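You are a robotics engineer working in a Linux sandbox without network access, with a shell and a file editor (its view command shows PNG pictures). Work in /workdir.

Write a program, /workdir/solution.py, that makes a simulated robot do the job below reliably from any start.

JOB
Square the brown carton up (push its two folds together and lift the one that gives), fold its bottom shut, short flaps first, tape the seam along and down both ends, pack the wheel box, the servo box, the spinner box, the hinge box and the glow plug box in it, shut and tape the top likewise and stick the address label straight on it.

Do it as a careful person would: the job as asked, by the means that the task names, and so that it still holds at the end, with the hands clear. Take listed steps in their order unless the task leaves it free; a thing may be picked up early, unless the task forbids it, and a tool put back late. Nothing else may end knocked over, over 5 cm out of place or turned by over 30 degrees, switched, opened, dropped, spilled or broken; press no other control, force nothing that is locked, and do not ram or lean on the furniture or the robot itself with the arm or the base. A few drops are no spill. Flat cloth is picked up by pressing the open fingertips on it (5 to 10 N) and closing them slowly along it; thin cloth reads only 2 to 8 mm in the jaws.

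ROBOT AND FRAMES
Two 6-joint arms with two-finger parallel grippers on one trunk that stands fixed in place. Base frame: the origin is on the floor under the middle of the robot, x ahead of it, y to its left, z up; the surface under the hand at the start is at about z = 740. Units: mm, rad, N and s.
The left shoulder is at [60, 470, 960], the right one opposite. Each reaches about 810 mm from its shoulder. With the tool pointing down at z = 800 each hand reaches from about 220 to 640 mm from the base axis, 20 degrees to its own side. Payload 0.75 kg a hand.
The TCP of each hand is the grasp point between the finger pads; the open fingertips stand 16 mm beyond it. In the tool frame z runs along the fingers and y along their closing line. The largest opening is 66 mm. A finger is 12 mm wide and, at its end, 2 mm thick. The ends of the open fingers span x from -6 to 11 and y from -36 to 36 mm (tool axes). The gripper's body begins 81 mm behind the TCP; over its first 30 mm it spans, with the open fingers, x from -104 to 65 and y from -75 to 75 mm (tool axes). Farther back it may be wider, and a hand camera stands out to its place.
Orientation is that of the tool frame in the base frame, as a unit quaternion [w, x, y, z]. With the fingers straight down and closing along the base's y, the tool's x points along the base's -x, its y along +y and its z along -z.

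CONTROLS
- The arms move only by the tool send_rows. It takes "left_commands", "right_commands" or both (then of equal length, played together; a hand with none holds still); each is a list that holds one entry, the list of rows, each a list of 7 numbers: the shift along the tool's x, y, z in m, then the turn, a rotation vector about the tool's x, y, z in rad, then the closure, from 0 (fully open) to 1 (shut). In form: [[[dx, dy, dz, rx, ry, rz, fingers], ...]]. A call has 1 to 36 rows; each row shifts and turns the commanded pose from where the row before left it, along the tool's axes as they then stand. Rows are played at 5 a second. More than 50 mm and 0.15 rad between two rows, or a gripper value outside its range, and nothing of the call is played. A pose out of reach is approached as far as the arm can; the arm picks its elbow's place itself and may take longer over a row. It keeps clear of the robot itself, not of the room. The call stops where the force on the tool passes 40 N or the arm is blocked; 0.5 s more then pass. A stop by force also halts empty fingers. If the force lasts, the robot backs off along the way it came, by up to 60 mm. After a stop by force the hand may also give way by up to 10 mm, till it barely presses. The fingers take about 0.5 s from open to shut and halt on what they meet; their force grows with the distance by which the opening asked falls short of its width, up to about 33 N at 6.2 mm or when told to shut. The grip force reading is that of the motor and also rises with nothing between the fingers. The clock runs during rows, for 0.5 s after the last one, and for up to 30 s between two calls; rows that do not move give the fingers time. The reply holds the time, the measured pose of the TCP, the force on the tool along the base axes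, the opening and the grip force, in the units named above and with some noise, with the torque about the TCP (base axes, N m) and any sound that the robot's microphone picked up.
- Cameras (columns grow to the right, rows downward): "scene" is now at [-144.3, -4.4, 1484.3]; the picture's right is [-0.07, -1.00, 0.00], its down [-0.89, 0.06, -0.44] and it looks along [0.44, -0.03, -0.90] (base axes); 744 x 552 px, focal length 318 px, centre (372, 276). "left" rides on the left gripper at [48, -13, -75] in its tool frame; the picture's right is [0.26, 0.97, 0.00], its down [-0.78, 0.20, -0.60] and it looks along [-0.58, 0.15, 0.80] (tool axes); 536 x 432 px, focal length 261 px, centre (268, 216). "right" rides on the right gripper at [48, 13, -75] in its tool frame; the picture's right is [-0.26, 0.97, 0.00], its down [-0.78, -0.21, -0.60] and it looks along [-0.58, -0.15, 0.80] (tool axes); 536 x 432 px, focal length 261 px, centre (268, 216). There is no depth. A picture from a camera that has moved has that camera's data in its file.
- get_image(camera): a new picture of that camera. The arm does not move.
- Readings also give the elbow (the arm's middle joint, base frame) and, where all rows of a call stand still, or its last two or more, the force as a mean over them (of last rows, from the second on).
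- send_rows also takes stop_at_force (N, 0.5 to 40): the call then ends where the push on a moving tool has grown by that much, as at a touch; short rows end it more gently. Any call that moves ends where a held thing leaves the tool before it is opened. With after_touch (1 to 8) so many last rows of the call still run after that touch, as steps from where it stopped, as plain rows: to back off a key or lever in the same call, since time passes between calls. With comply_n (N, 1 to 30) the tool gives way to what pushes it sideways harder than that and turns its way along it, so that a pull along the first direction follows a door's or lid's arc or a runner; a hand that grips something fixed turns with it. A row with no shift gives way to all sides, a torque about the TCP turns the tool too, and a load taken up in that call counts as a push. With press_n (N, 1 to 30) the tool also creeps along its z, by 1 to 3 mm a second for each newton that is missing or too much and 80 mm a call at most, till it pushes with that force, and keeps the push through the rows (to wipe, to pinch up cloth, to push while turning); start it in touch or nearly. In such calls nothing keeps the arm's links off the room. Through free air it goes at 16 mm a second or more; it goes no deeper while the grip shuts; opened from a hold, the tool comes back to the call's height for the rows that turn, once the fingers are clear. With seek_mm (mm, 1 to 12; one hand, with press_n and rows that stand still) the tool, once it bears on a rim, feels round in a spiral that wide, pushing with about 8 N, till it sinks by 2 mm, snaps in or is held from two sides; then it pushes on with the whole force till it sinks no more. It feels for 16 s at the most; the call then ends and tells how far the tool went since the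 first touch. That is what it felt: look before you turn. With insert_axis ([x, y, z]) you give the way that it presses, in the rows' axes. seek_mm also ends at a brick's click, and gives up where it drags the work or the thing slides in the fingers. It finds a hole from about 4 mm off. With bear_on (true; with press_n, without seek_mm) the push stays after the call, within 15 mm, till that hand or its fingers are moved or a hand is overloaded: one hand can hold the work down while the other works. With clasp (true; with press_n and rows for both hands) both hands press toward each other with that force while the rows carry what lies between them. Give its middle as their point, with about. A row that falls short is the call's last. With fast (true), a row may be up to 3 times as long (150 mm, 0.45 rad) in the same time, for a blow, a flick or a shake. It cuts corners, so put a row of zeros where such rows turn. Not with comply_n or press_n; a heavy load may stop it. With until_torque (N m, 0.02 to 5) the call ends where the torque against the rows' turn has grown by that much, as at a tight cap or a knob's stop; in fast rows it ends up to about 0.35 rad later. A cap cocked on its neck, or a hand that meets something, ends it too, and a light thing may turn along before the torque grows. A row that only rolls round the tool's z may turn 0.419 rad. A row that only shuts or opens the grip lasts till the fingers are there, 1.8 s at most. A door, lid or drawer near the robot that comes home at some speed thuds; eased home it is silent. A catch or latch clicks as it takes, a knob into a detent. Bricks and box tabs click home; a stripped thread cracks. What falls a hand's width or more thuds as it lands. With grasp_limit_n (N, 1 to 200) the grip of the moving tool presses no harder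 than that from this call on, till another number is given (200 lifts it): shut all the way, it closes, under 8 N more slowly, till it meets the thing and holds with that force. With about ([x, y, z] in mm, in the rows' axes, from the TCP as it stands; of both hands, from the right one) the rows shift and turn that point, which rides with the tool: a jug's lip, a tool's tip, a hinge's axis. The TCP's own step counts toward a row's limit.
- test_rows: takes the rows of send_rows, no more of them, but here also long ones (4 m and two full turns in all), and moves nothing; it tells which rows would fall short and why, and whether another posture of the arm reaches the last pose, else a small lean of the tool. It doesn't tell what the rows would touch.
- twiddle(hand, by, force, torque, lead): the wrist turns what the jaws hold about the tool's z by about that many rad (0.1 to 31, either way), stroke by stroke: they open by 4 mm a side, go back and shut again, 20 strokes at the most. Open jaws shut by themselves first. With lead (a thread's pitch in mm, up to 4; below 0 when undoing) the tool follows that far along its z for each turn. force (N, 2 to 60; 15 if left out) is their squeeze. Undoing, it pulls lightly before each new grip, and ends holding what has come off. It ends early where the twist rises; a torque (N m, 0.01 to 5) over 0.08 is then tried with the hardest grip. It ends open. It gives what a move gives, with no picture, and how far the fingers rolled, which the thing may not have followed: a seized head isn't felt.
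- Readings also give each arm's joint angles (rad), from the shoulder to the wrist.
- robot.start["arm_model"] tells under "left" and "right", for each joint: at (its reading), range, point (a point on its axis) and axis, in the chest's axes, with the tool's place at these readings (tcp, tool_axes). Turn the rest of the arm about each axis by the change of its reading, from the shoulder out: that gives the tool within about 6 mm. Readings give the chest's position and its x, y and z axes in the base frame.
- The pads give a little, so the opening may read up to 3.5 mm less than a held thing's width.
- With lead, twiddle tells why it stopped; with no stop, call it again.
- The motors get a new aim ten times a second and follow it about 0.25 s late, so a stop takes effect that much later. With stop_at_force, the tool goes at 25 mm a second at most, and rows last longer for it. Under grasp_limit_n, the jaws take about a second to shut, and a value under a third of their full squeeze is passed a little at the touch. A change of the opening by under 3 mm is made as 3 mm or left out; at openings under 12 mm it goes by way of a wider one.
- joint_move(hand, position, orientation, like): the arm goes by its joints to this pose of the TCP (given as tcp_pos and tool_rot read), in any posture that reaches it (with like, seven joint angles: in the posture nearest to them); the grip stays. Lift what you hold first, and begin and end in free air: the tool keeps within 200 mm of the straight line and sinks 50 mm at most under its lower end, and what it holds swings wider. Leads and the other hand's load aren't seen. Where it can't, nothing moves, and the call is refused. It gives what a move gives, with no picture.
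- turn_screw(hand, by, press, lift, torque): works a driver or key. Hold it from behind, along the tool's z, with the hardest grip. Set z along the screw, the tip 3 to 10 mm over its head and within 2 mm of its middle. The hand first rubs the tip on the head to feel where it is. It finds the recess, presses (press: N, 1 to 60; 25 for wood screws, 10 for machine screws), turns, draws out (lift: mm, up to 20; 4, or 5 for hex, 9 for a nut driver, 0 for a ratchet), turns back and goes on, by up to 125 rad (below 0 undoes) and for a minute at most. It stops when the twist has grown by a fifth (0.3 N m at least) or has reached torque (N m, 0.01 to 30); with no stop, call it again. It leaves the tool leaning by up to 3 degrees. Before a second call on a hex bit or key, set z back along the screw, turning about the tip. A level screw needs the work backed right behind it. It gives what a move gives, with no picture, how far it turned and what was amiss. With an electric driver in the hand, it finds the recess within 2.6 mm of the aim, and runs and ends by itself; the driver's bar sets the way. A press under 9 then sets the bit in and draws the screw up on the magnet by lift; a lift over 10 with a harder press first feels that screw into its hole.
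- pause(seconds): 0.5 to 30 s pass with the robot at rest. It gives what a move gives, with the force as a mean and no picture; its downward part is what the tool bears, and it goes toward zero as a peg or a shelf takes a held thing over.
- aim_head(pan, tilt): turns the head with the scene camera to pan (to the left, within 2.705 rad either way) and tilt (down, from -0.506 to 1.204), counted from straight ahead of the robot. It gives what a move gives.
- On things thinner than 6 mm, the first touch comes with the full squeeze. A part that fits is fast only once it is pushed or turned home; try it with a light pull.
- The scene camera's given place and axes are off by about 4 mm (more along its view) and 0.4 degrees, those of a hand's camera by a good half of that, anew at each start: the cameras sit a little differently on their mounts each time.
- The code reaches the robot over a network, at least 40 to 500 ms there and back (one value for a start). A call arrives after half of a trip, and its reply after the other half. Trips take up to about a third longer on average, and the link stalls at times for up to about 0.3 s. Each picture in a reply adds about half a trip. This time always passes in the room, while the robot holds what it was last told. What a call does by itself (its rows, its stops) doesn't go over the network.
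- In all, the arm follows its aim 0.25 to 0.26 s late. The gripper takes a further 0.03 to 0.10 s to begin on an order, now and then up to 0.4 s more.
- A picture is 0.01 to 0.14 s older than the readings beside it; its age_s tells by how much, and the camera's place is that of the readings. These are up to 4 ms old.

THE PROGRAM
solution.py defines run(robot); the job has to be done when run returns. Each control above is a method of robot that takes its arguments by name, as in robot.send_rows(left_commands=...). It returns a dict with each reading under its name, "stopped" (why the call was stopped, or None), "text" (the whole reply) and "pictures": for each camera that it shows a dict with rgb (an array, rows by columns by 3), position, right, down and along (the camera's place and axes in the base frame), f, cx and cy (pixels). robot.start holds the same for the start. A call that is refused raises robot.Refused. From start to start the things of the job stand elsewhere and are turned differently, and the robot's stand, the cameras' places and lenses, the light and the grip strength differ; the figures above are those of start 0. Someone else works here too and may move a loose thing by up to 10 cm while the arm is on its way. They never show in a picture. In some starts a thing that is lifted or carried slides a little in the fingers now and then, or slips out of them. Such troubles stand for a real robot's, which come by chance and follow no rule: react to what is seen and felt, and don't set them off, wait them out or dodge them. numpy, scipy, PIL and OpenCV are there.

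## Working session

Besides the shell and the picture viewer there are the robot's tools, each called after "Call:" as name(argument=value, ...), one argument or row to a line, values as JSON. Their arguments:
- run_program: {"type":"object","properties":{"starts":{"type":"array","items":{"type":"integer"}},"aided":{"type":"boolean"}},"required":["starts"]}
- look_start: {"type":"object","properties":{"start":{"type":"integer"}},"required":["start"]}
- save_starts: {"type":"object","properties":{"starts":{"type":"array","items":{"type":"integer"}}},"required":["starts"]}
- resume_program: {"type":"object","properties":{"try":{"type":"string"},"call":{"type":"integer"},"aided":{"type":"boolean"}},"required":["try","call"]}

Start 0 reads:
t: 0.0
left_tcp_pos: [337.3, 109.5, 1048.6]
left_tool_rot: [-0.003, 0.0, 1.0, 0.005]
left_ft_force: [-0.5, -0.1, 0.4]
left_ft_torque: [0.01, -0.02, -0.01]
left_width: 66.0
left_grasp_force: 0.0
left_joint angles: [0.915, 0.349, 0.0, 1.133, 0.0, 1.674, 0.915]
left_elbow: [157.1, 343.8, 1222.0]
right_tcp_pos: [319.2, -152.5, 1068.9]
right_tool_rot: [-0.004, -0.001, 1.0, -0.005]
right_ft_force: [-1.1, -0.3, -0.2]
right_ft_torque: [-0.02, -0.06, 0.02]
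right_width: 66.0
right_grasp_force: 0.1
right_joint angles: [0.887, 0.185, 0.0, 1.304, 0.0, 1.667, 0.883]
right_elbow: [132.0, -382.1, 1244.0]
chest position: [-0.1, -0.1, 960.0]
chest axes: [[1.0, 0.0, 0.0], [0.0, 1.0, 0.0], [0.0, 0.0, 1.0]]
head pan, tilt: [-0.07, 1.112]
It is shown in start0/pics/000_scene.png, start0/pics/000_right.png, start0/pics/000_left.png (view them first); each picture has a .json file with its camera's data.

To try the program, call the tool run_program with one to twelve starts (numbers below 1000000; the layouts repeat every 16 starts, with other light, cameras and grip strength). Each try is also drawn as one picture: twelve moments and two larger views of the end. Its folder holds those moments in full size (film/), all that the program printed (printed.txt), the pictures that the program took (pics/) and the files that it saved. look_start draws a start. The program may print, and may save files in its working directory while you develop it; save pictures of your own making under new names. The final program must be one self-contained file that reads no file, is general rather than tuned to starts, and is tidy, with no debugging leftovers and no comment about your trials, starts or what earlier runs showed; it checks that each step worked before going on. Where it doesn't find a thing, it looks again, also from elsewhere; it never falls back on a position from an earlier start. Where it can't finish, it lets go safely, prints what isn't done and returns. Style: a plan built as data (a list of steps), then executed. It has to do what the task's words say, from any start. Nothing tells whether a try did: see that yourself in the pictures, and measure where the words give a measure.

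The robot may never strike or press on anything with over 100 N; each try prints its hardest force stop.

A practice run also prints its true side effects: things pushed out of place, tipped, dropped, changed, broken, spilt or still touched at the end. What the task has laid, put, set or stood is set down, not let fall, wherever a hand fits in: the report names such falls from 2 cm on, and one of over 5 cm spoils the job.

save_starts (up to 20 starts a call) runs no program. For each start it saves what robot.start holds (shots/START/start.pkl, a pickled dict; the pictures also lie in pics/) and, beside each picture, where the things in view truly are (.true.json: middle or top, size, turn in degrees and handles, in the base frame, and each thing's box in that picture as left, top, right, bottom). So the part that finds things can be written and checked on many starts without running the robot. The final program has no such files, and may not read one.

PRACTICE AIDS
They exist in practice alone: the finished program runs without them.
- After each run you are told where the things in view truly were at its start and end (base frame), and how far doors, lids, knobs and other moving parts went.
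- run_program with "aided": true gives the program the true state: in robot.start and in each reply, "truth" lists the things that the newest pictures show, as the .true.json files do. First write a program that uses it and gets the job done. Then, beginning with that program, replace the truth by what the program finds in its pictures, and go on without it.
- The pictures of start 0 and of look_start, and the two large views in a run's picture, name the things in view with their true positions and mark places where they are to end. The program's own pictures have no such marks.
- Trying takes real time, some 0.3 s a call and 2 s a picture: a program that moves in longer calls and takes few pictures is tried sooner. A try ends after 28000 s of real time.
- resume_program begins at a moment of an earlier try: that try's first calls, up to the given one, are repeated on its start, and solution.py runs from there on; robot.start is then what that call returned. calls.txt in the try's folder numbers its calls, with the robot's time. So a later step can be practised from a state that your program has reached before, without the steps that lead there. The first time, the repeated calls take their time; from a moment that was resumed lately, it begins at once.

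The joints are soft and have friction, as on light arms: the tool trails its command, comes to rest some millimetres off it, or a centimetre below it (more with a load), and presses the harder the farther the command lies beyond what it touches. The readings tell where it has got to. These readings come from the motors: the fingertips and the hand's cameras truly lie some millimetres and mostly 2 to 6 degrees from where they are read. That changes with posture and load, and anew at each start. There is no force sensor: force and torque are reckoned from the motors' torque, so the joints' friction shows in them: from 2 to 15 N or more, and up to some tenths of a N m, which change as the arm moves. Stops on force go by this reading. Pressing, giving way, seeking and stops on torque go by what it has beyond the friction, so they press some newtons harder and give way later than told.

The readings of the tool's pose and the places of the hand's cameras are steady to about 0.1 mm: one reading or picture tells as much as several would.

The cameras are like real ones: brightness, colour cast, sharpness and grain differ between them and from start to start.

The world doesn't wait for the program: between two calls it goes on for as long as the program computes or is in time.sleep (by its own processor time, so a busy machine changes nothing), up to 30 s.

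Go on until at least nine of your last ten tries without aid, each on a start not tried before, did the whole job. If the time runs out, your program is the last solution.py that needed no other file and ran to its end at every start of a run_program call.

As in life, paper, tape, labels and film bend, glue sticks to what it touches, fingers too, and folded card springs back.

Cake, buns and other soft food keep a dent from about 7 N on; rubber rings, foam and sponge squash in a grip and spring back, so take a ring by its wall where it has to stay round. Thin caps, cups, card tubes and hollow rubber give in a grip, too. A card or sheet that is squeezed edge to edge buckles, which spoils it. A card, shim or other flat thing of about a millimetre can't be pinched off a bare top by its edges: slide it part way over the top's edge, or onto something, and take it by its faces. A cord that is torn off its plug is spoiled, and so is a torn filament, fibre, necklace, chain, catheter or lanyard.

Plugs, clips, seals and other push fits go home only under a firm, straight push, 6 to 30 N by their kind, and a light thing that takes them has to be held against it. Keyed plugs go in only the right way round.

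```bash
cd /workdir; ls -laR . | head -50; nproc; free -g; python3 -c "import numpy, scipy, cv2, PIL; print(numpy.__version__, scipy.__version__, cv2.__version__, PIL.__version__)"; python3 --version
```

```text
.:
total 16
drwxr-xr-x  4 agent agent 4096 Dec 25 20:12 .
drwxr-xr-x 22 root  root  4096 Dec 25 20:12 ..
drwxr-xr-x  2 agent agent 4096 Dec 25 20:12 pics
drwxr-xr-x  3 agent agent 4096 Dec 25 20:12 start0

./pics:
total 8
drwxr-xr-x 2 agent agent 4096 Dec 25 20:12 .
drwxr-xr-x 4 agent agent 4096 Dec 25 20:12 ..

./start0:
total 12
drwxr-xr-x 3 agent agent 4096 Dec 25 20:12 .
drwxr-xr-x 4 agent agent 4096 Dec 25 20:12 ..
drwxr-xr-x 2 agent agent 4096 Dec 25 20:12 pics

./start0/pics:
total 1328
drwxr-xr-x 2 agent agent   4096 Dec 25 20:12 .
drwxr-xr-x 3 agent agent   4096 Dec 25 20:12 ..
-rw-r--r-- 1 agent agent    195 Jan  1  1970 000_left.json
-rw-r--r-- 1 agent agent 354343 Jan  1  1970 000_left.png
-rw-r--r-- 1 agent agent    199 Jan  1  1970 000_right.json
-rw-r--r-- 1 agent agent 350976 Jan  1  1970 000_right.png
-rw-r--r-- 1 agent agent    196 Jan  1  1970 000_scene.json
-rw-r--r-- 1 agent agent 628211 Jan  1  1970 000_scene.png
2
               total        used        free      shared  buff/cache   available
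Mem:               3           0           3           0           0           3
Swap:              0           0           0
2.3.5 1.16.1 4.12.0 12.3.0
Python 3.13.15
```

View /workdir/start0/pics/000_scene.png

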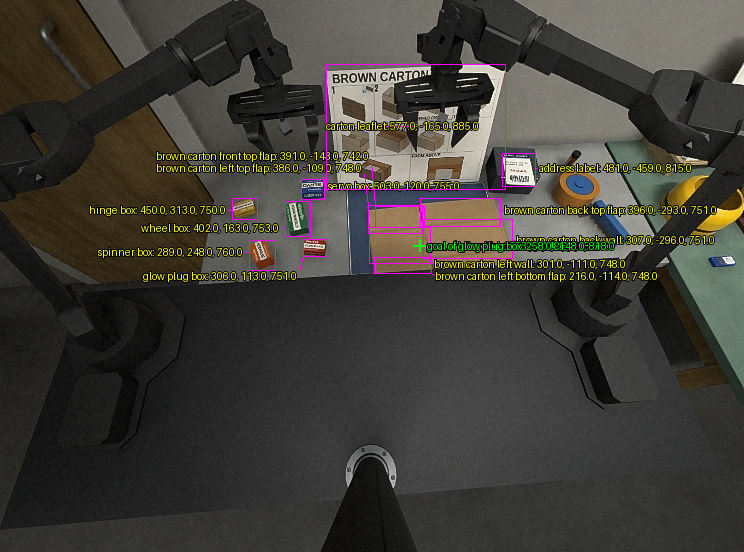

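View /workdir/start0/pics/000_left.png

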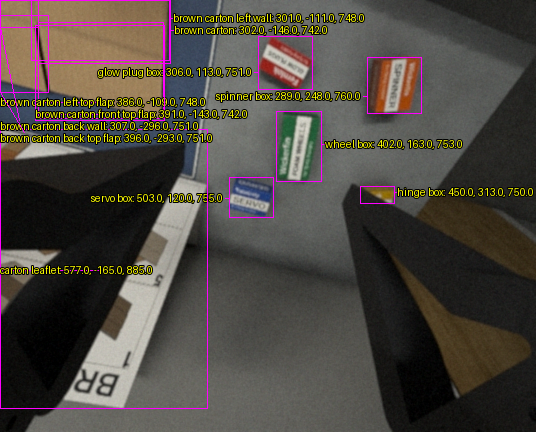

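View /workdir/start0/pics/000_right.png

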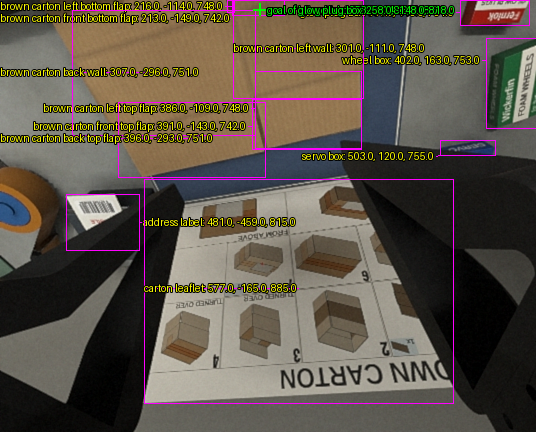

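Call:
save_starts(
  starts=[0,1,2,3,4,5,6,7,8,9,10,11,12,13,14,15],
)

```text
shots/0: start.pkl, pics/000_scene.true.json, pics/000_right.true.json, pics/000_left.true.json
shots/1: start.pkl, pics/000_scene.true.json, pics/000_right.true.json, pics/000_left.true.json
shots/2: start.pkl, pics/000_scene.true.json, pics/000_right.true.json, pics/000_left.true.json
shots/3: start.pkl, pics/000_scene.true.json, pics/000_right.true.json, pics/000_left.true.json
shots/4: start.pkl, pics/000_scene.true.json, pics/000_right.true.json, pics/000_left.true.json
shots/5: start.pkl, pics/000_scene.true.json, pics/000_right.true.json, pics/000_left.true.json
shots/6: start.pkl, pics/000_scene.true.json, pics/000_right.true.json, pics/000_left.true.json
shots/7: start.pkl, pics/000_scene.true.json, pics/000_right.true.json, pics/000_left.true.json
shots/8: start.pkl, pics/000_scene.true.json, pics/000_right.true.json, pics/000_left.true.json
shots/9: start.pkl, pics/000_scene.true.json, pics/000_right.true.json, pics/000_left.true.json
shots/10: start.pkl, pics/000_scene.true.json, pics/000_right.true.json, pics/000_left.true.json
shots/11: start.pkl, pics/000_scene.true.json, pics/000_right.true.json, pics/000_left.true.json
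shots/12: start.pkl, pics/000_scene.true.json, pics/000_right.true.json, pics/000_left.true.json
shots/13: start.pkl, pics/000_scene.true.json, pics/000_right.true.json, pics/000_left.true.json
shots/14: start.pkl, pics/000_scene.true.json, pics/000_right.true.json, pics/000_left.true.json
shots/15: start.pkl, pics/000_scene.true.json, pics/000_right.true.json, pics/000_left.true.json
```

Call:
look_start(
  start=1,
)

```text
t: 0.0
left_tcp_pos: [307.8, 175.2, 1058.8]
left_tool_rot: [-0.003, 0.0, 1.0, 0.003]
left_ft_force: [-0.3, 0.7, -0.2]
left_ft_torque: [0.01, 0.01, -0.04]
left_width: 66.0
left_grasp_force: 0.1
left_joint angles: [0.871, 0.094, 0.0, 1.459, 0.0, 1.599, 0.871]
left_elbow: [116.1, 402.9, 1253.0]
right_tcp_pos: [284.8, -52.0, 1072.7]
right_tool_rot: [-0.003, -0.001, 1.0, -0.006]
right_ft_force: [-0.8, -0.7, 0.6]
right_ft_torque: [0.02, -0.04, 0.0]
right_width: 66.0
right_grasp_force: 0.0
right_joint angles: [1.077, 0.456, 0.0, 0.883, 0.0, 1.817, 1.073]
right_elbow: [148.0, -307.1, 1203.1]
chest position: [0.0, 0.2, 959.9]
chest axes: [[1.0, 0.0, 0.0], [0.0, 1.0, 0.0], [0.0, 0.0, 1.0]]
head pan, tilt: [-0.087, 0.904]
pictures: runs/002_start1/pics/000_scene.png, runs/002_start1/pics/000_right.png, runs/002_start1/pics/000_left.png
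```

```bash
cd /workdir; cat shots/0/pics/000_scene.true.json; echo; cat shots/0/pics/000_scene.json; python3 -c "
import pickle
d=pickle.load(open('shots/0/start.pkl','rb'))
for k,v in d.items():
    if k=='pictures':
        for c,p in v.items(): print(c,{a:(b.shape if a=='rgb' else b) for a,b in p.items()})
    else: print(k,repr(v))
"
```

```text
{"time_s": 0.0, "things": [{"name": "brown carton", "centre": [302.0, -146.0, 742.0], "size": [220.0, 101.0, 4.0], "yaw": -88.0, "tilt": 0, "foot_top_z": [740.0, 743.0]}, {"name": "wheel box", "centre": [402.0, 163.0, 753.0], "size": [92.0, 50.0, 26.0], "yaw": -169.0, "tilt": 0, "foot_top_z": [740.0, 766.0], "box": [285, 201, 310, 236]}, {"name": "brown carton inside", "top": [258.0, -148.0, 818.0], "size": [208.0, 138.0], "yaw": -88.0}, {"name": "servo box", "centre": [503.0, 120.0, 755.0], "size": [62.0, 45.0, 30.0], "yaw": 91.0, "tilt": 0, "foot_top_z": [740.0, 770.0], "box": [301, 179, 324, 199]}, {"name": "spinner box", "centre": [289.0, 248.0, 760.0], "size": [56.0, 42.0, 40.0], "yaw": 21.0, "tilt": 0, "foot_top_z": [740.0, 780.0], "box": [249, 240, 275, 270]}, {"name": "hinge box", "centre": [450.0, 313.0, 750.0], "size": [58.0, 40.0, 20.0], "yaw": 109.0, "tilt": 0, "foot_top_z": [740.0, 760.0], "box": [232, 198, 257, 219]}, {"name": "glow plug box", "centre": [306.0, 113.0, 751.0], "size": [56.0, 36.0, 22.0], "yaw": -99.0, "tilt": 0, "foot_top_z": [740.0, 762.0], "box": [303, 239, 327, 256]}, {"name": "address label", "centre": [481.0, -459.0, 815.0], "size": [76.0, 114.0, 0.0], "yaw": -98.0, "tilt": 0, "foot_top_z": [814.0, 816.0], "box": [502, 153, 535, 186]}, {"name": "brown carton left wall", "centre": [301.0, -111.0, 748.0], "moves": "turns", "axis": [-1.0, -0.03, 0.0], "pivot": [304.0, -186.0, 749.0], "now":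 2.0, "shut_open": [90.0, 0.0], "box": [369, 227, 430, 263]}, {"name": "brown carton left top flap", "centre": [386.0, -109.0, 748.0], "handles": [[416.0, -108.0, 748.0]], "moves": "turns", "axis": [-0.03, 1.0, -0.03], "pivot": [348.0, -110.0, 748.0], "now": 0.0, "shut_open": [90.0, 0.0], "box": [368, 205, 422, 233]}, {"name": "brown carton front top flap", "centre": [391.0, -143.0, 742.0], "handles": [[421.0, -143.0, 742.0]], "moves": "turns", "axis": [0.03, -1.0, 0.0], "pivot": [353.0, -145.0, 742.0], "now": 0.0, "shut_open": [90.0, 0.0], "box": [375, 206, 424, 227]}, {"name": "carton leaflet", "centre": [577.0, -165.0, 885.0], "size": [420.0, 136.0, 290.0], "yaw": -90.0, "tilt": 0, "foot_top_z": [740.0, 1030.0], "box": [326, 64, 505, 189]}, {"name": "brown carton left bottom flap", "centre": [216.0, -114.0, 748.0], "handles": [[187.0, -139.0, 749.0]], "moves": "turns", "axis": [0.03, -1.0, 0.03], "pivot": [254.0, -113.0, 748.0], "now": 0.0, "shut_open": [90.0, 0.0], "box": [374, 257, 431, 273]}, {"name": "brown carton front bottom flap", "centre": [213.0, -149.0, 742.0], "handles": [[183.0, -115.0, 742.0]], "moves": "turns", "axis": [-0.03, 1.0, 0.0], "pivot": [252.0, -148.0, 742.0], "now": 0.0, "shut_open": [90.0, 0.0]}, {"name": "brown carton back wall", "centre": [307.0, -296.0, 751.0], "moves": "turns", "axis": [-1.0, -0.03, 0.0], "pivot": [311.0, -406.0, 749.0], "now": 178.0, "shut_open": [90.0, 0.0], "box": [423, 219, 512, 258]}, {"name": "brown carton back top flap", "centre": [396.0, -293.0, 751.0], "handles": [[426.0, -292.0, 751.0]], "moves": "turns", "axis": [-0.03, 1.0, 0.0], "pivot": [358.0, -295.0, 751.0], "now": 0.0, "shut_open": [90.0, 0.0], "box": [420, 198, 500, 226]}]}
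{"position": [-144.3, -4.4, 1484.3], "right": [-0.0698, -0.9976, 0.0], "down": [-0.8943, 0.0625, -0.4431], "along": [0.442, -0.0309, -0.8965], "f": 317.9, "cx": 372.0, "cy": 276.0, "age_s": 0.037}stopped None
text 't: 0.0\nleft_tcp_pos: [337.3, 109.5, 1048.6]\nleft_tool_rot: [-0.003, 0.0, 1.0, 0.005]\nleft_ft_force: [-0.5, -0.1, 0.4]\nleft_ft_torque: [0.01, -0.02, -0.01]\nleft_width: 66.0\nleft_grasp_force: 0.0\nleft_joint angles: [0.915, 0.349, 0.0, 1.133, 0.0, 1.674, 0.915]\nleft_elbow: [157.1, 343.8, 1222.0]\nright_tcp_pos: [319.2, -152.5, 1068.9]\nright_tool_rot: [-0.004, -0.001, 1.0, -0.005]\nright_ft_force: [-1.1, -0.3, -0.2]\nright_ft_torque: [-0.02, -0.06, 0.02]\nright_width: 66.0\nright_grasp_force: 0.1\nright_joint angles: [0.887, 0.185, 0.0, 1.304, 0.0, 1.667, 0.883]\nright_elbow: [132.0, -382.1, 1244.0]\nchest position: [-0.1, -0.1, 960.0]\nchest axes: [[1.0, 0.0, 0.0], [0.0, 1.0, 0.0], [0.0, 0.0, 1.0]]\nhead pan, tilt: [-0.07, 1.112]'
t 0.0
left_tcp_pos [337.3, 109.5, 1048.6]
left_tool_rot [-0.003, 0.0, 1.0, 0.005]
left_ft_force [-0.5, -0.1, 0.4]
left_ft_torque [0.01, -0.02, -0.01]
left_width 66.0
left_grasp_force 0.0
left_joint angles [0.915, 0.349, 0.0, 1.133, 0.0, 1.674, 0.915]
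left_elbow [157.1, 343.8, 1222.0]
right_tcp_pos [319.2, -152.5, 1068.9]
right_tool_rot [-0.004, -0.001, 1.0, -0.005]
right_ft_force [-1.1, -0.3, -0.2]
right_ft_torque [-0.02, -0.06, 0.02]
right_width 66.0
right_grasp_force 0.1
right_joint angles [0.887, 0.185, 0.0, 1.304, 0.0, 1.667, 0.883]
right_elbow [132.0, -382.1, 1244.0]
chest position [-0.1, -0.1, 960.0]
chest axes [[1.0, 0.0, 0.0], [0.0, 1.0, 0.0], [0.0, 0.0, 1.0]]
head pan, tilt [-0.07, 1.112]
scene {'position': array([-144.3,   -4.4, 1484.3]), 'right': array([-0.0698, -0.9976,  0.    ]), 'down': array([-0.8943,  0.0625, -0.4431]), 'along': array([ 0.442 , -0.0309, -0.8965]), 'f': 317.9, 'cx': 372.0, 'cy': 276.0, 'age_s': 0.037, 'rgb': (552, 744, 3)}
right {'position': array([ 272.5, -140.1, 1143.4]), 'right': array([ 0.2551,  0.9668, -0.0116]), 'down': array([ 0.7807, -0.1989,  0.5924]), 'along': array([ 0.5704, -0.1601, -0.8056]), 'f': 261.4, 'cx': 268.0, 'cy': 216.0, 'age_s': 0.028, 'rgb': (432, 536, 3)}
left {'position': array([ 290.4,   96.6, 1124.8]), 'right': array([-0.2547,  0.9669,  0.0126]), 'down': array([0.7802, 0.1978, 0.5934]), 'along': array([ 0.5713,  0.1611, -0.8048]), 'f': 261.4, 'cx': 268.0, 'cy': 216.0, 'age_s': 0.018, 'rgb': (432, 536, 3)}
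arm_model {'left': {'at': [0.91543, 0.34907, 0.0, 1.13202, -0.00052, 1.67377, 0.91403], 'range': [[-3.05433, 3.05433], [-1.81514, 1.22173], [0.0, 0.0], [0.03491, 3.10669], [-3.05433, 3.05433], [-1.8326, 2.19911], [-3.05433, 3.05433]], 'point': [[60.0, 470.0, -48.0], [60.0, 470.0, 0.0], [60.0, 470.0, 0.0], [156.7, 344.3, 261.5], [278.1, 186.4, 279.5], [338.8, 107.4, 288.4], [338.0, 108.5, 183.7]], 'axis': [[0.0, 0.0, -1.0], [0.7928, 0.6095, 0.0], [0.0, 0.0, 0.0], [0.7928, 0.6095, 0.0], [-0.6071, 0.7896, -0.0896], [0.7928, 0.6095, 0.0005], [0.0077, -0.0107, 0.9999]], 'slides': [False, False, False, False, False, False, False], 'tcp': [337.3, 109.5, 88.7], 'tool_axes': [[-1.0, 0.0005, 0.0069], [0.0006, 0.9999, 0.0107], [-0.0069, 0.0107, -0.9999]]}, 'right': {'at': [0.8861, 0.18518, 0.0, 1.30324, 0.00035, 1.66644, 0.88366], 'range': [[-3.05433, 3.05433], [-1.81514, 1.22173], [0.0, 0.0], [0.03491, 3.10669], [-3.05433, 3.05433], [-1.8326, 2.19911], [-3.05433, 3.05433]], 'point': [[60.0, -470.0, -48.1], [60.0, -470.0, 0.0], [60.0, -470.0, 0.0], [132.0, -381.9, 283.9], [258.0, -227.5, 300.4], [321.1, -150.3, 308.6], [320.2, -151.3, 203.9]], 'axis': [[0.0, 0.0, 1.0], [-0.7746, 0.6325, 0.0], [0.0, 0.0, 0.0], [-0.7746, 0.6325, 0.0], [0.6303, 0.772, 0.0823], [-0.7746, 0.6325, 0.0004], [-0.0087, -0.0101, -0.9999]], 'slides': [False, False, False, False, False, False, False], 'tcp': [319.4, -152.3, 108.9], 'tool_axes': [[-1.0, -0.0015, 0.0079], [-0.0016, 0.9999, -0.0101], [-0.0079, -0.0101, -0.9999]]}}
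```

View /workdir/runs/002_start1/pics/000_scene.png

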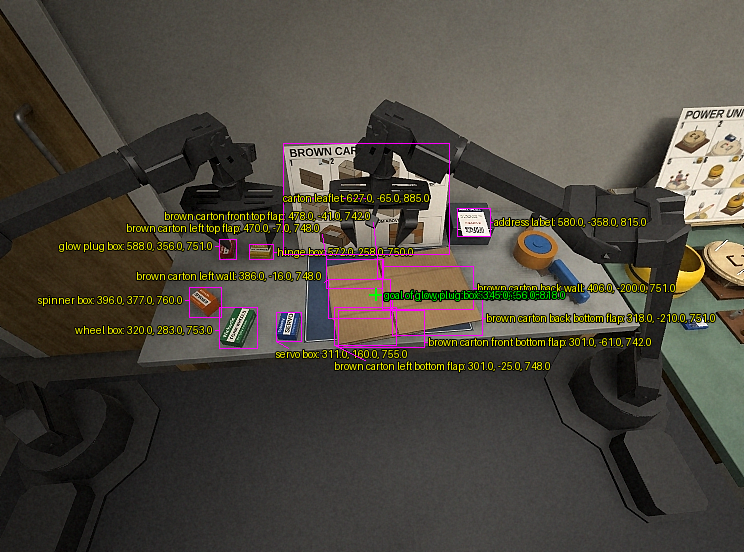

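```bash
cd /workdir; mkdir -p tools v; cat > tools/dump.py <<'E'
import json,pickle,glob
for s in range(16):
    T={}
    for c in ['scene','left','right']:
        for t in json.load(open(f'shots/{s}/pics/000_{c}.true.json'))['things']:
            T[t['name']]=t
    d=pickle.load(open(f'shots/{s}/start.pkl','rb'))
    print('---',s,d['head pan, tilt'],d['chest position'],d['left_tcp_pos'],d['right_tcp_pos'], d['pictures']['scene']['f'],d['pictures']['left']['f'],d['pictures']['right']['f'], d['arm_model']['left']['point'][1],d['arm_model']['right']['point'][1])
    for n,t in T.items():
        if 'flap' in n or 'wall' in n: continue
        print('  ',n,t.get('centre',t.get('top')),t.get('size'),t.get('yaw'))
E
python3 tools/dump.py
python3 - <<'E'
import pickle,numpy as np,cv2
ims=[pickle.load(open(f'/workdir/shots/{s}/start.pkl','rb'))['pictures']['scene']['rgb'] for s in range(16)]
for k in range(2):
    rows=[np.hstack([im[40:400,100:700] for im in ims[k*8+i*3:min(k*8+i*3+3,k*8+8)]]+([np.zeros((360,600,3),np.uint8)] if i==2 else [])) for i in range(3)]
    cv2.imwrite(f'/workdir/v/all{k}.png',np.vstack(rows)[:,:,::-1])
E
```

```text
--- 0 [-0.07, 1.112] [-0.1, -0.1, 960.0] [337.3, 109.5, 1048.6] [319.2, -152.5, 1068.9] 317.9 261.4 261.4 [60.0, 470.0, 0.0] [60.0, -470.0, 0.0]
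   brown carton [302.0, -146.0, 742.0] [220.0, 101.0, 4.0] -88.0
   wheel box [402.0, 163.0, 753.0] [92.0, 50.0, 26.0] -169.0
   brown carton inside [258.0, -148.0, 818.0] [208.0, 138.0] -88.0
   servo box [503.0, 120.0, 755.0] [62.0, 45.0, 30.0] 91.0
   spinner box [289.0, 248.0, 760.0] [56.0, 42.0, 40.0] 21.0
   hinge box [450.0, 313.0, 750.0] [58.0, 40.0, 20.0] 109.0
   glow plug box [306.0, 113.0, 751.0] [56.0, 36.0, 22.0] -99.0
   address label [481.0, -459.0, 815.0] [76.0, 114.0, 0.0] -98.0
   carton leaflet [577.0, -165.0, 885.0] [420.0, 136.0, 290.0] -90.0
--- 1 [-0.087, 0.904] [0.0, 0.2, 959.9] [307.8, 175.2, 1058.8] [284.8, -52.0, 1072.7] 344.0 261.4 261.4 [60.0, 470.0, 0.0] [60.0, -470.0, 0.0]
   brown carton [390.0, -51.0, 742.0] [220.0, 101.0, 4.0] -84.0
   wheel box [320.0, 283.0, 753.0] [92.0, 50.0, 26.0] -15.0
   brown carton inside [345.0, -56.0, 818.0] [208.0, 138.0] -84.0
   servo box [311.0, 160.0, 755.0] [62.0, 45.0, 30.0] -8.0
   spinner box [396.0, 377.0, 760.0] [56.0, 42.0, 40.0] -131.0
   hinge box [572.0, 258.0, 750.0] [58.0, 40.0, 20.0] -97.0
   glow plug box [588.0, 356.0, 751.0] [56.0, 36.0, 22.0] 1.0
   address label [580.0, -358.0, 815.0] [76.0, 114.0, 0.0] -95.0
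   carton leaflet [627.0, -65.0, 885.0] [420.0, 136.0, 290.0] -90.0
--- 2 [-0.065, 0.777] [-0.1, -0.0, 960.0] [421.1, 252.6, 1014.1] [282.5, -66.1, 1052.1] 330.1 261.4 261.4 [60.0, 470.0, 0.0] [60.0, -470.0, 0.0]
   brown carton [420.0, -10.0, 742.0] [220.0, 101.0, 4.0] -90.0
   wheel box [407.0, 209.0, 753.0] [92.0, 50.0, 26.0] 68.0
   brown carton inside [375.0, -10.0, 818.0] [208.0, 138.0] -90.0
   servo box [318.0, 365.0, 755.0] [62.0, 45.0, 30.0] -176.0
   spinner box [278.0, 212.0, 760.0] [56.0, 42.0, 40.0] 89.0
   hinge box [498.0, 342.0, 750.0] [58.0, 40.0, 20.0] -34.0
   glow plug box [283.0, 283.0, 751.0] [56.0, 36.0, 22.0] 179.0
   address label [555.0, -375.0, 815.0] [76.0, 114.0, 0.0] -90.0
--- 3 [-0.04, 0.934] [-0.2, -0.0, 960.0] [349.6, 228.9, 1011.7] [349.6, -55.7, 994.9] 334.2 261.4 261.4 [60.0, 470.0, 0.0] [60.0, -470.0, 0.0]
   brown carton [470.0, 40.0, 742.0] [220.0, 101.0, 4.0] -90.0
   wheel box [616.0, 362.0, 753.0] [92.0, 50.0, 26.0] 79.0
   brown carton inside [425.0, 40.0, 818.0] [208.0, 138.0] -90.0
   servo box [493.0, 215.0, 755.0] [62.0, 45.0, 30.0] 139.0
   spinner box [625.0, 265.0, 760.0] [56.0, 42.0, 40.0] 112.0
   hinge box [492.0, 381.0, 750.0] [58.0, 40.0, 20.0] 158.0
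   glow plug box [406.0, 411.0, 751.0] [56.0, 36.0, 22.0] 104.0
   address label [605.0, -325.0, 815.0] [76.0, 114.0, 0.0] -90.0
--- 4 [0.096, 0.986] [-0.2, -0.0, 960.1] [311.7, 168.1, 1048.3] [326.6, -136.9, 1018.4] 285.6 261.4 261.4 [60.0, 470.0, 0.0] [60.0, -470.0, 0.0]
   brown carton [433.0, -78.0, 742.0] [220.0, 101.0, 4.0] -78.0
   wheel box [517.0, 237.0, 753.0] [92.0, 50.0, 26.0] -26.0
   brown carton inside [389.0, -87.0, 818.0] [208.0, 138.0] -78.0
   servo box [351.0, 334.0, 755.0] [62.0, 45.0, 30.0] -36.0
   spinner box [432.0, 138.0, 760.0] [56.0, 42.0, 40.0] -70.0
   hinge box [639.0, 247.0, 750.0] [58.0, 40.0, 20.0] 92.0
   glow plug box [549.0, 136.0, 751.0] [56.0, 36.0, 22.0] 101.0
   address label [528.0, -418.0, 815.0] [76.0, 114.0, 0.0] -77.0
--- 5 [0.037, 0.958] [-0.1, -0.0, 959.8] [326.1, 138.3, 1003.6] [329.4, -129.3, 1058.5] 278.7 261.4 261.4 [60.0, 470.0, 0.0] [60.0, -470.0, 0.0]
   brown carton [363.0, -101.0, 742.0] [220.0, 101.0, 4.0] -84.0
   wheel box [461.0, 102.0, 753.0] [92.0, 50.0, 26.0] -90.0
   brown carton inside [318.0, -105.0, 818.0] [208.0, 138.0] -84.0
   servo box [334.0, 187.0, 755.0] [62.0, 45.0, 30.0] 63.0
   spinner box [586.0, 213.0, 760.0] [56.0, 42.0, 40.0] 110.0
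   hinge box [451.0, 233.0, 750.0] [58.0, 40.0, 20.0] 142.0
   glow plug box [338.0, 284.0, 751.0] [56.0, 36.0, 22.0] 51.0
   address label [497.0, -424.0, 815.0] [76.0, 114.0, 0.0] -90.0
--- 6 [0.021, 0.962] [0.1, -0.2, 959.9] [391.9, 145.5, 976.2] [461.2, -308.4, 1001.2] 307.3 261.4 261.4 [60.0, 470.0, 0.0] [60.0, -470.0, 0.0]
   brown carton [406.0, -128.0, 742.0] [220.0, 101.0, 4.0] -71.0
   wheel box [417.0, 308.0, 753.0] [92.0, 50.0, 26.0] -128.0
   brown carton inside [364.0, -143.0, 818.0] [208.0, 138.0] -71.0
   servo box [466.0, 154.0, 755.0] [62.0, 45.0, 30.0] -146.0
   spinner box [543.0, 48.0, 760.0] [56.0, 42.0, 40.0] -139.0
   hinge box [659.0, 112.0, 750.0] [58.0, 40.0, 20.0] 92.0
   glow plug box [433.0, 55.0, 751.0] [56.0, 36.0, 22.0] 72.0
   address label [645.0, -468.0, 815.0] [76.0, 114.0, 0.0] -93.0
   carton leaflet [677.0, -165.0, 885.0] [420.0, 136.0, 290.0] -90.0
--- 7 [0.143, 0.998] [-0.0, 0.1, 960.2] [441.5, 364.2, 989.1] [289.0, -23.9, 1042.0] 318.3 261.4 261.4 [60.0, 470.0, 0.0] [60.0, -470.0, 0.0]
   brown carton [420.0, 40.0, 742.0] [220.0, 101.0, 4.0] -90.0
   wheel box [530.0, 240.0, 753.0] [92.0, 50.0, 26.0] 9.0
   brown carton inside [375.0, 40.0, 818.0] [208.0, 138.0] -90.0
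   servo box [312.0, 287.0, 755.0] [62.0, 45.0, 30.0] -175.0
   spinner box [565.0, 348.0, 760.0] [56.0, 42.0, 40.0] -172.0
   hinge box [464.0, 398.0, 750.0] [58.0, 40.0, 20.0] -10.0
   glow plug box [349.0, 394.0, 751.0] [56.0, 36.0, 22.0] -132.0
   address label [555.0, -325.0, 815.0] [76.0, 114.0, 0.0] -90.0
--- 8 [0.192, 0.745] [0.0, 0.0, 960.1] [341.7, 241.1, 1006.4] [344.7, -81.1, 1022.4] 315.0 261.4 261.4 [60.0, 470.0, 0.0] [60.0, -470.0, 0.0]
   brown carton [355.0, 26.0, 742.0] [220.0, 101.0, 4.0] -74.0
   wheel box [488.0, 238.0, 753.0] [92.0, 50.0, 26.0] -33.0
   brown carton inside [312.0, 13.0, 818.0] [208.0, 138.0] -74.0
   servo box [343.0, 236.0, 755.0] [62.0, 45.0, 30.0] 139.0
   spinner box [595.0, 265.0, 760.0] [56.0, 42.0, 40.0] 92.0
   hinge box [504.0, 377.0, 750.0] [58.0, 40.0, 20.0] 44.0
   glow plug box [312.0, 368.0, 751.0] [56.0, 36.0, 22.0] 53.0
   address label [477.0, -310.0, 815.0] [76.0, 114.0, 0.0] -92.0
--- 9 [0.3, 0.942] [0.1, 0.2, 960.0] [356.9, 329.3, 1022.1] [288.6, -29.5, 1070.1] 281.7 261.4 261.4 [60.0, 470.0, 0.0] [60.0, -470.0, 0.0]
   brown carton [376.0, 44.0, 742.0] [220.0, 101.0, 4.0] -91.0
   wheel box [358.0, 232.0, 753.0] [92.0, 50.0, 26.0] -45.0
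   brown carton inside [331.0, 45.0, 818.0] [208.0, 138.0] -91.0
   servo box [308.0, 387.0, 755.0] [62.0, 45.0, 30.0] 1.0
   spinner box [459.0, 314.0, 760.0] [56.0, 42.0, 40.0] 55.0
   hinge box [395.0, 455.0, 750.0] [58.0, 40.0, 20.0] 179.0
   glow plug box [613.0, 402.0, 751.0] [56.0, 36.0, 22.0] 18.0
   address label [553.0, -310.0, 815.0] [76.0, 114.0, 0.0] -89.0
--- 10 [0.009, 0.88] [-0.0, -0.1, 960.2] [322.7, 146.4, 1060.7] [320.5, -150.0, 1031.9] 347.2 261.4 261.4 [60.0, 470.0, 0.0] [60.0, -470.0, 0.0]
   brown carton [516.0, -38.0, 742.0] [220.0, 101.0, 4.0] -87.0
   wheel box [396.0, 140.0, 753.0] [92.0, 50.0, 26.0] 118.0
   brown carton inside [472.0, -41.0, 818.0] [208.0, 138.0] -87.0
   servo box [444.0, 253.0, 755.0] [62.0, 45.0, 30.0] -134.0
   spinner box [536.0, 239.0, 760.0] [56.0, 42.0, 40.0] 52.0
   hinge box [637.0, 283.0, 750.0] [58.0, 40.0, 20.0] 144.0
   glow plug box [529.0, 126.0, 751.0] [56.0, 36.0, 22.0] 36.0
   address label [607.0, -408.0, 815.0] [76.0, 114.0, 0.0] -101.0
--- 11 [0.148, 0.768] [-0.1, 0.0, 960.0] [342.8, 239.9, 1074.0] [285.8, -47.1, 1060.1] 317.5 261.4 261.4 [60.0, 470.0, 0.0] [60.0, -470.0, 0.0]
   brown carton [420.0, -10.0, 742.0] [220.0, 101.0, 4.0] -90.0
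   wheel box [415.0, 152.0, 753.0] [92.0, 50.0, 26.0] 17.0
   brown carton inside [375.0, -10.0, 818.0] [208.0, 138.0] -90.0
   servo box [301.0, 141.0, 755.0] [62.0, 45.0, 30.0] 99.0
   spinner box [399.0, 339.0, 760.0] [56.0, 42.0, 40.0] -35.0
   hinge box [558.0, 328.0, 750.0] [58.0, 40.0, 20.0] 60.0
   glow plug box [283.0, 345.0, 751.0] [56.0, 36.0, 22.0] -114.0
   address label [555.0, -375.0, 815.0] [76.0, 114.0, 0.0] -90.0
   carton leaflet [627.0, -65.0, 885.0] [420.0, 136.0, 290.0] -90.0
--- 12 [0.223, 0.637] [0.0, -0.2, 960.0] [311.4, 168.8, 1045.9] [335.7, -113.2, 1040.6] 293.1 261.4 261.4 [60.0, 470.0, 0.0] [60.0, -470.0, 0.0]
   brown carton [473.0, 3.0, 742.0] [220.0, 101.0, 4.0] -93.0
   wheel box [507.0, 196.0, 753.0] [92.0, 50.0, 26.0] -73.0
   brown carton inside [428.0, 5.0, 818.0] [208.0, 138.0] -93.0
   servo box [511.0, 380.0, 755.0] [62.0, 45.0, 30.0] 103.0
   spinner box [401.0, 241.0, 760.0] [56.0, 42.0, 40.0] -103.0
   hinge box [705.0, 275.0, 750.0] [58.0, 40.0, 20.0] -126.0
   glow plug box [503.0, 285.0, 751.0] [56.0, 36.0, 22.0] -10.0
   address label [671.0, -352.0, 815.0] [76.0, 114.0, 0.0] -91.0
--- 13 [0.143, 0.712] [-0.1, -0.2, 960.0] [453.3, 391.3, 1015.9] [370.0, -654.4, 939.6] 285.4 261.4 261.4 [60.0, 470.0, 0.0] [60.0, -470.0, 0.0]
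   wheel box [444.0, 395.0, 753.0] [92.0, 50.0, 26.0] 22.0
   brown carton inside [375.0, -10.0, 818.0] [208.0, 138.0] -90.0
   servo box [499.0, 232.0, 755.0] [62.0, 45.0, 30.0] 60.0
   spinner box [543.0, 343.0, 760.0] [56.0, 42.0, 40.0] -84.0
   hinge box [404.0, 263.0, 750.0] [58.0, 40.0, 20.0] -158.0
   glow plug box [286.0, 374.0, 751.0] [56.0, 36.0, 22.0] 120.0
   address label [555.0, -375.0, 815.0] [76.0, 114.0, 0.0] -90.0
   blue tape gun [454.0, -518.0, 769.0] [307.0, 125.0, 58.0] 5.0
   round cowl [400.0, -850.0, 784.0] [157.0, 154.0, 88.0] -90.0
   speed controller [240.0, -850.0, 747.0] [55.0, 27.0, 15.0] -90.0
   label feeder [581.0, -375.0, 777.0] [120.0, 118.0, 75.0] -90.0
--- 14 [0.159, 0.693] [-0.0, -0.0, 960.1] [441.0, 400.8, 1026.4] [349.6, -55.3, 985.3] 361.9 261.4 261.4 [60.0, 470.0, 0.0] [60.0, -470.0, 0.0]
   brown carton [450.0, 114.0, 742.0] [220.0, 101.0, 4.0] -76.0
   wheel box [656.0, 260.0, 753.0] [92.0, 50.0, 26.0] -4.0
   brown carton inside [406.0, 103.0, 818.0] [208.0, 138.0] -76.0
   servo box [417.0, 490.0, 755.0] [62.0, 45.0, 30.0] -84.0
   spinner box [635.0, 359.0, 760.0] [56.0, 42.0, 40.0] -164.0
   hinge box [527.0, 392.0, 750.0] [58.0, 40.0, 20.0] 118.0
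   glow plug box [485.0, 292.0, 751.0] [56.0, 36.0, 22.0] -8.0
   address label [654.0, -303.0, 815.0] [76.0, 114.0, 0.0] -93.0
--- 15 [0.051, 0.892] [0.1, 0.0, 960.2] [381.0, 434.8, 981.5] [289.7, -19.4, 1059.8] 356.0 261.4 261.4 [60.0, 470.0, 0.0] [60.0, -470.0, 0.0]
   brown carton [470.0, 90.0, 742.0] [220.0, 101.0, 4.0] -90.0
   wheel box [593.0, 424.0, 753.0] [92.0, 50.0, 26.0] 84.0
   brown carton inside [425.0, 90.0, 818.0] [208.0, 138.0] -90.0
   servo box [423.0, 299.0, 755.0] [62.0, 45.0, 30.0] -132.0
   spinner box [333.0, 334.0, 760.0] [56.0, 42.0, 40.0] -58.0
   hinge box [342.0, 470.0, 750.0] [58.0, 40.0, 20.0] 83.0
   glow plug box [435.0, 464.0, 751.0] [56.0, 36.0, 22.0] 82.0
   address label [605.0, -275.0, 815.0] [76.0, 114.0, 0.0] -90.0
```

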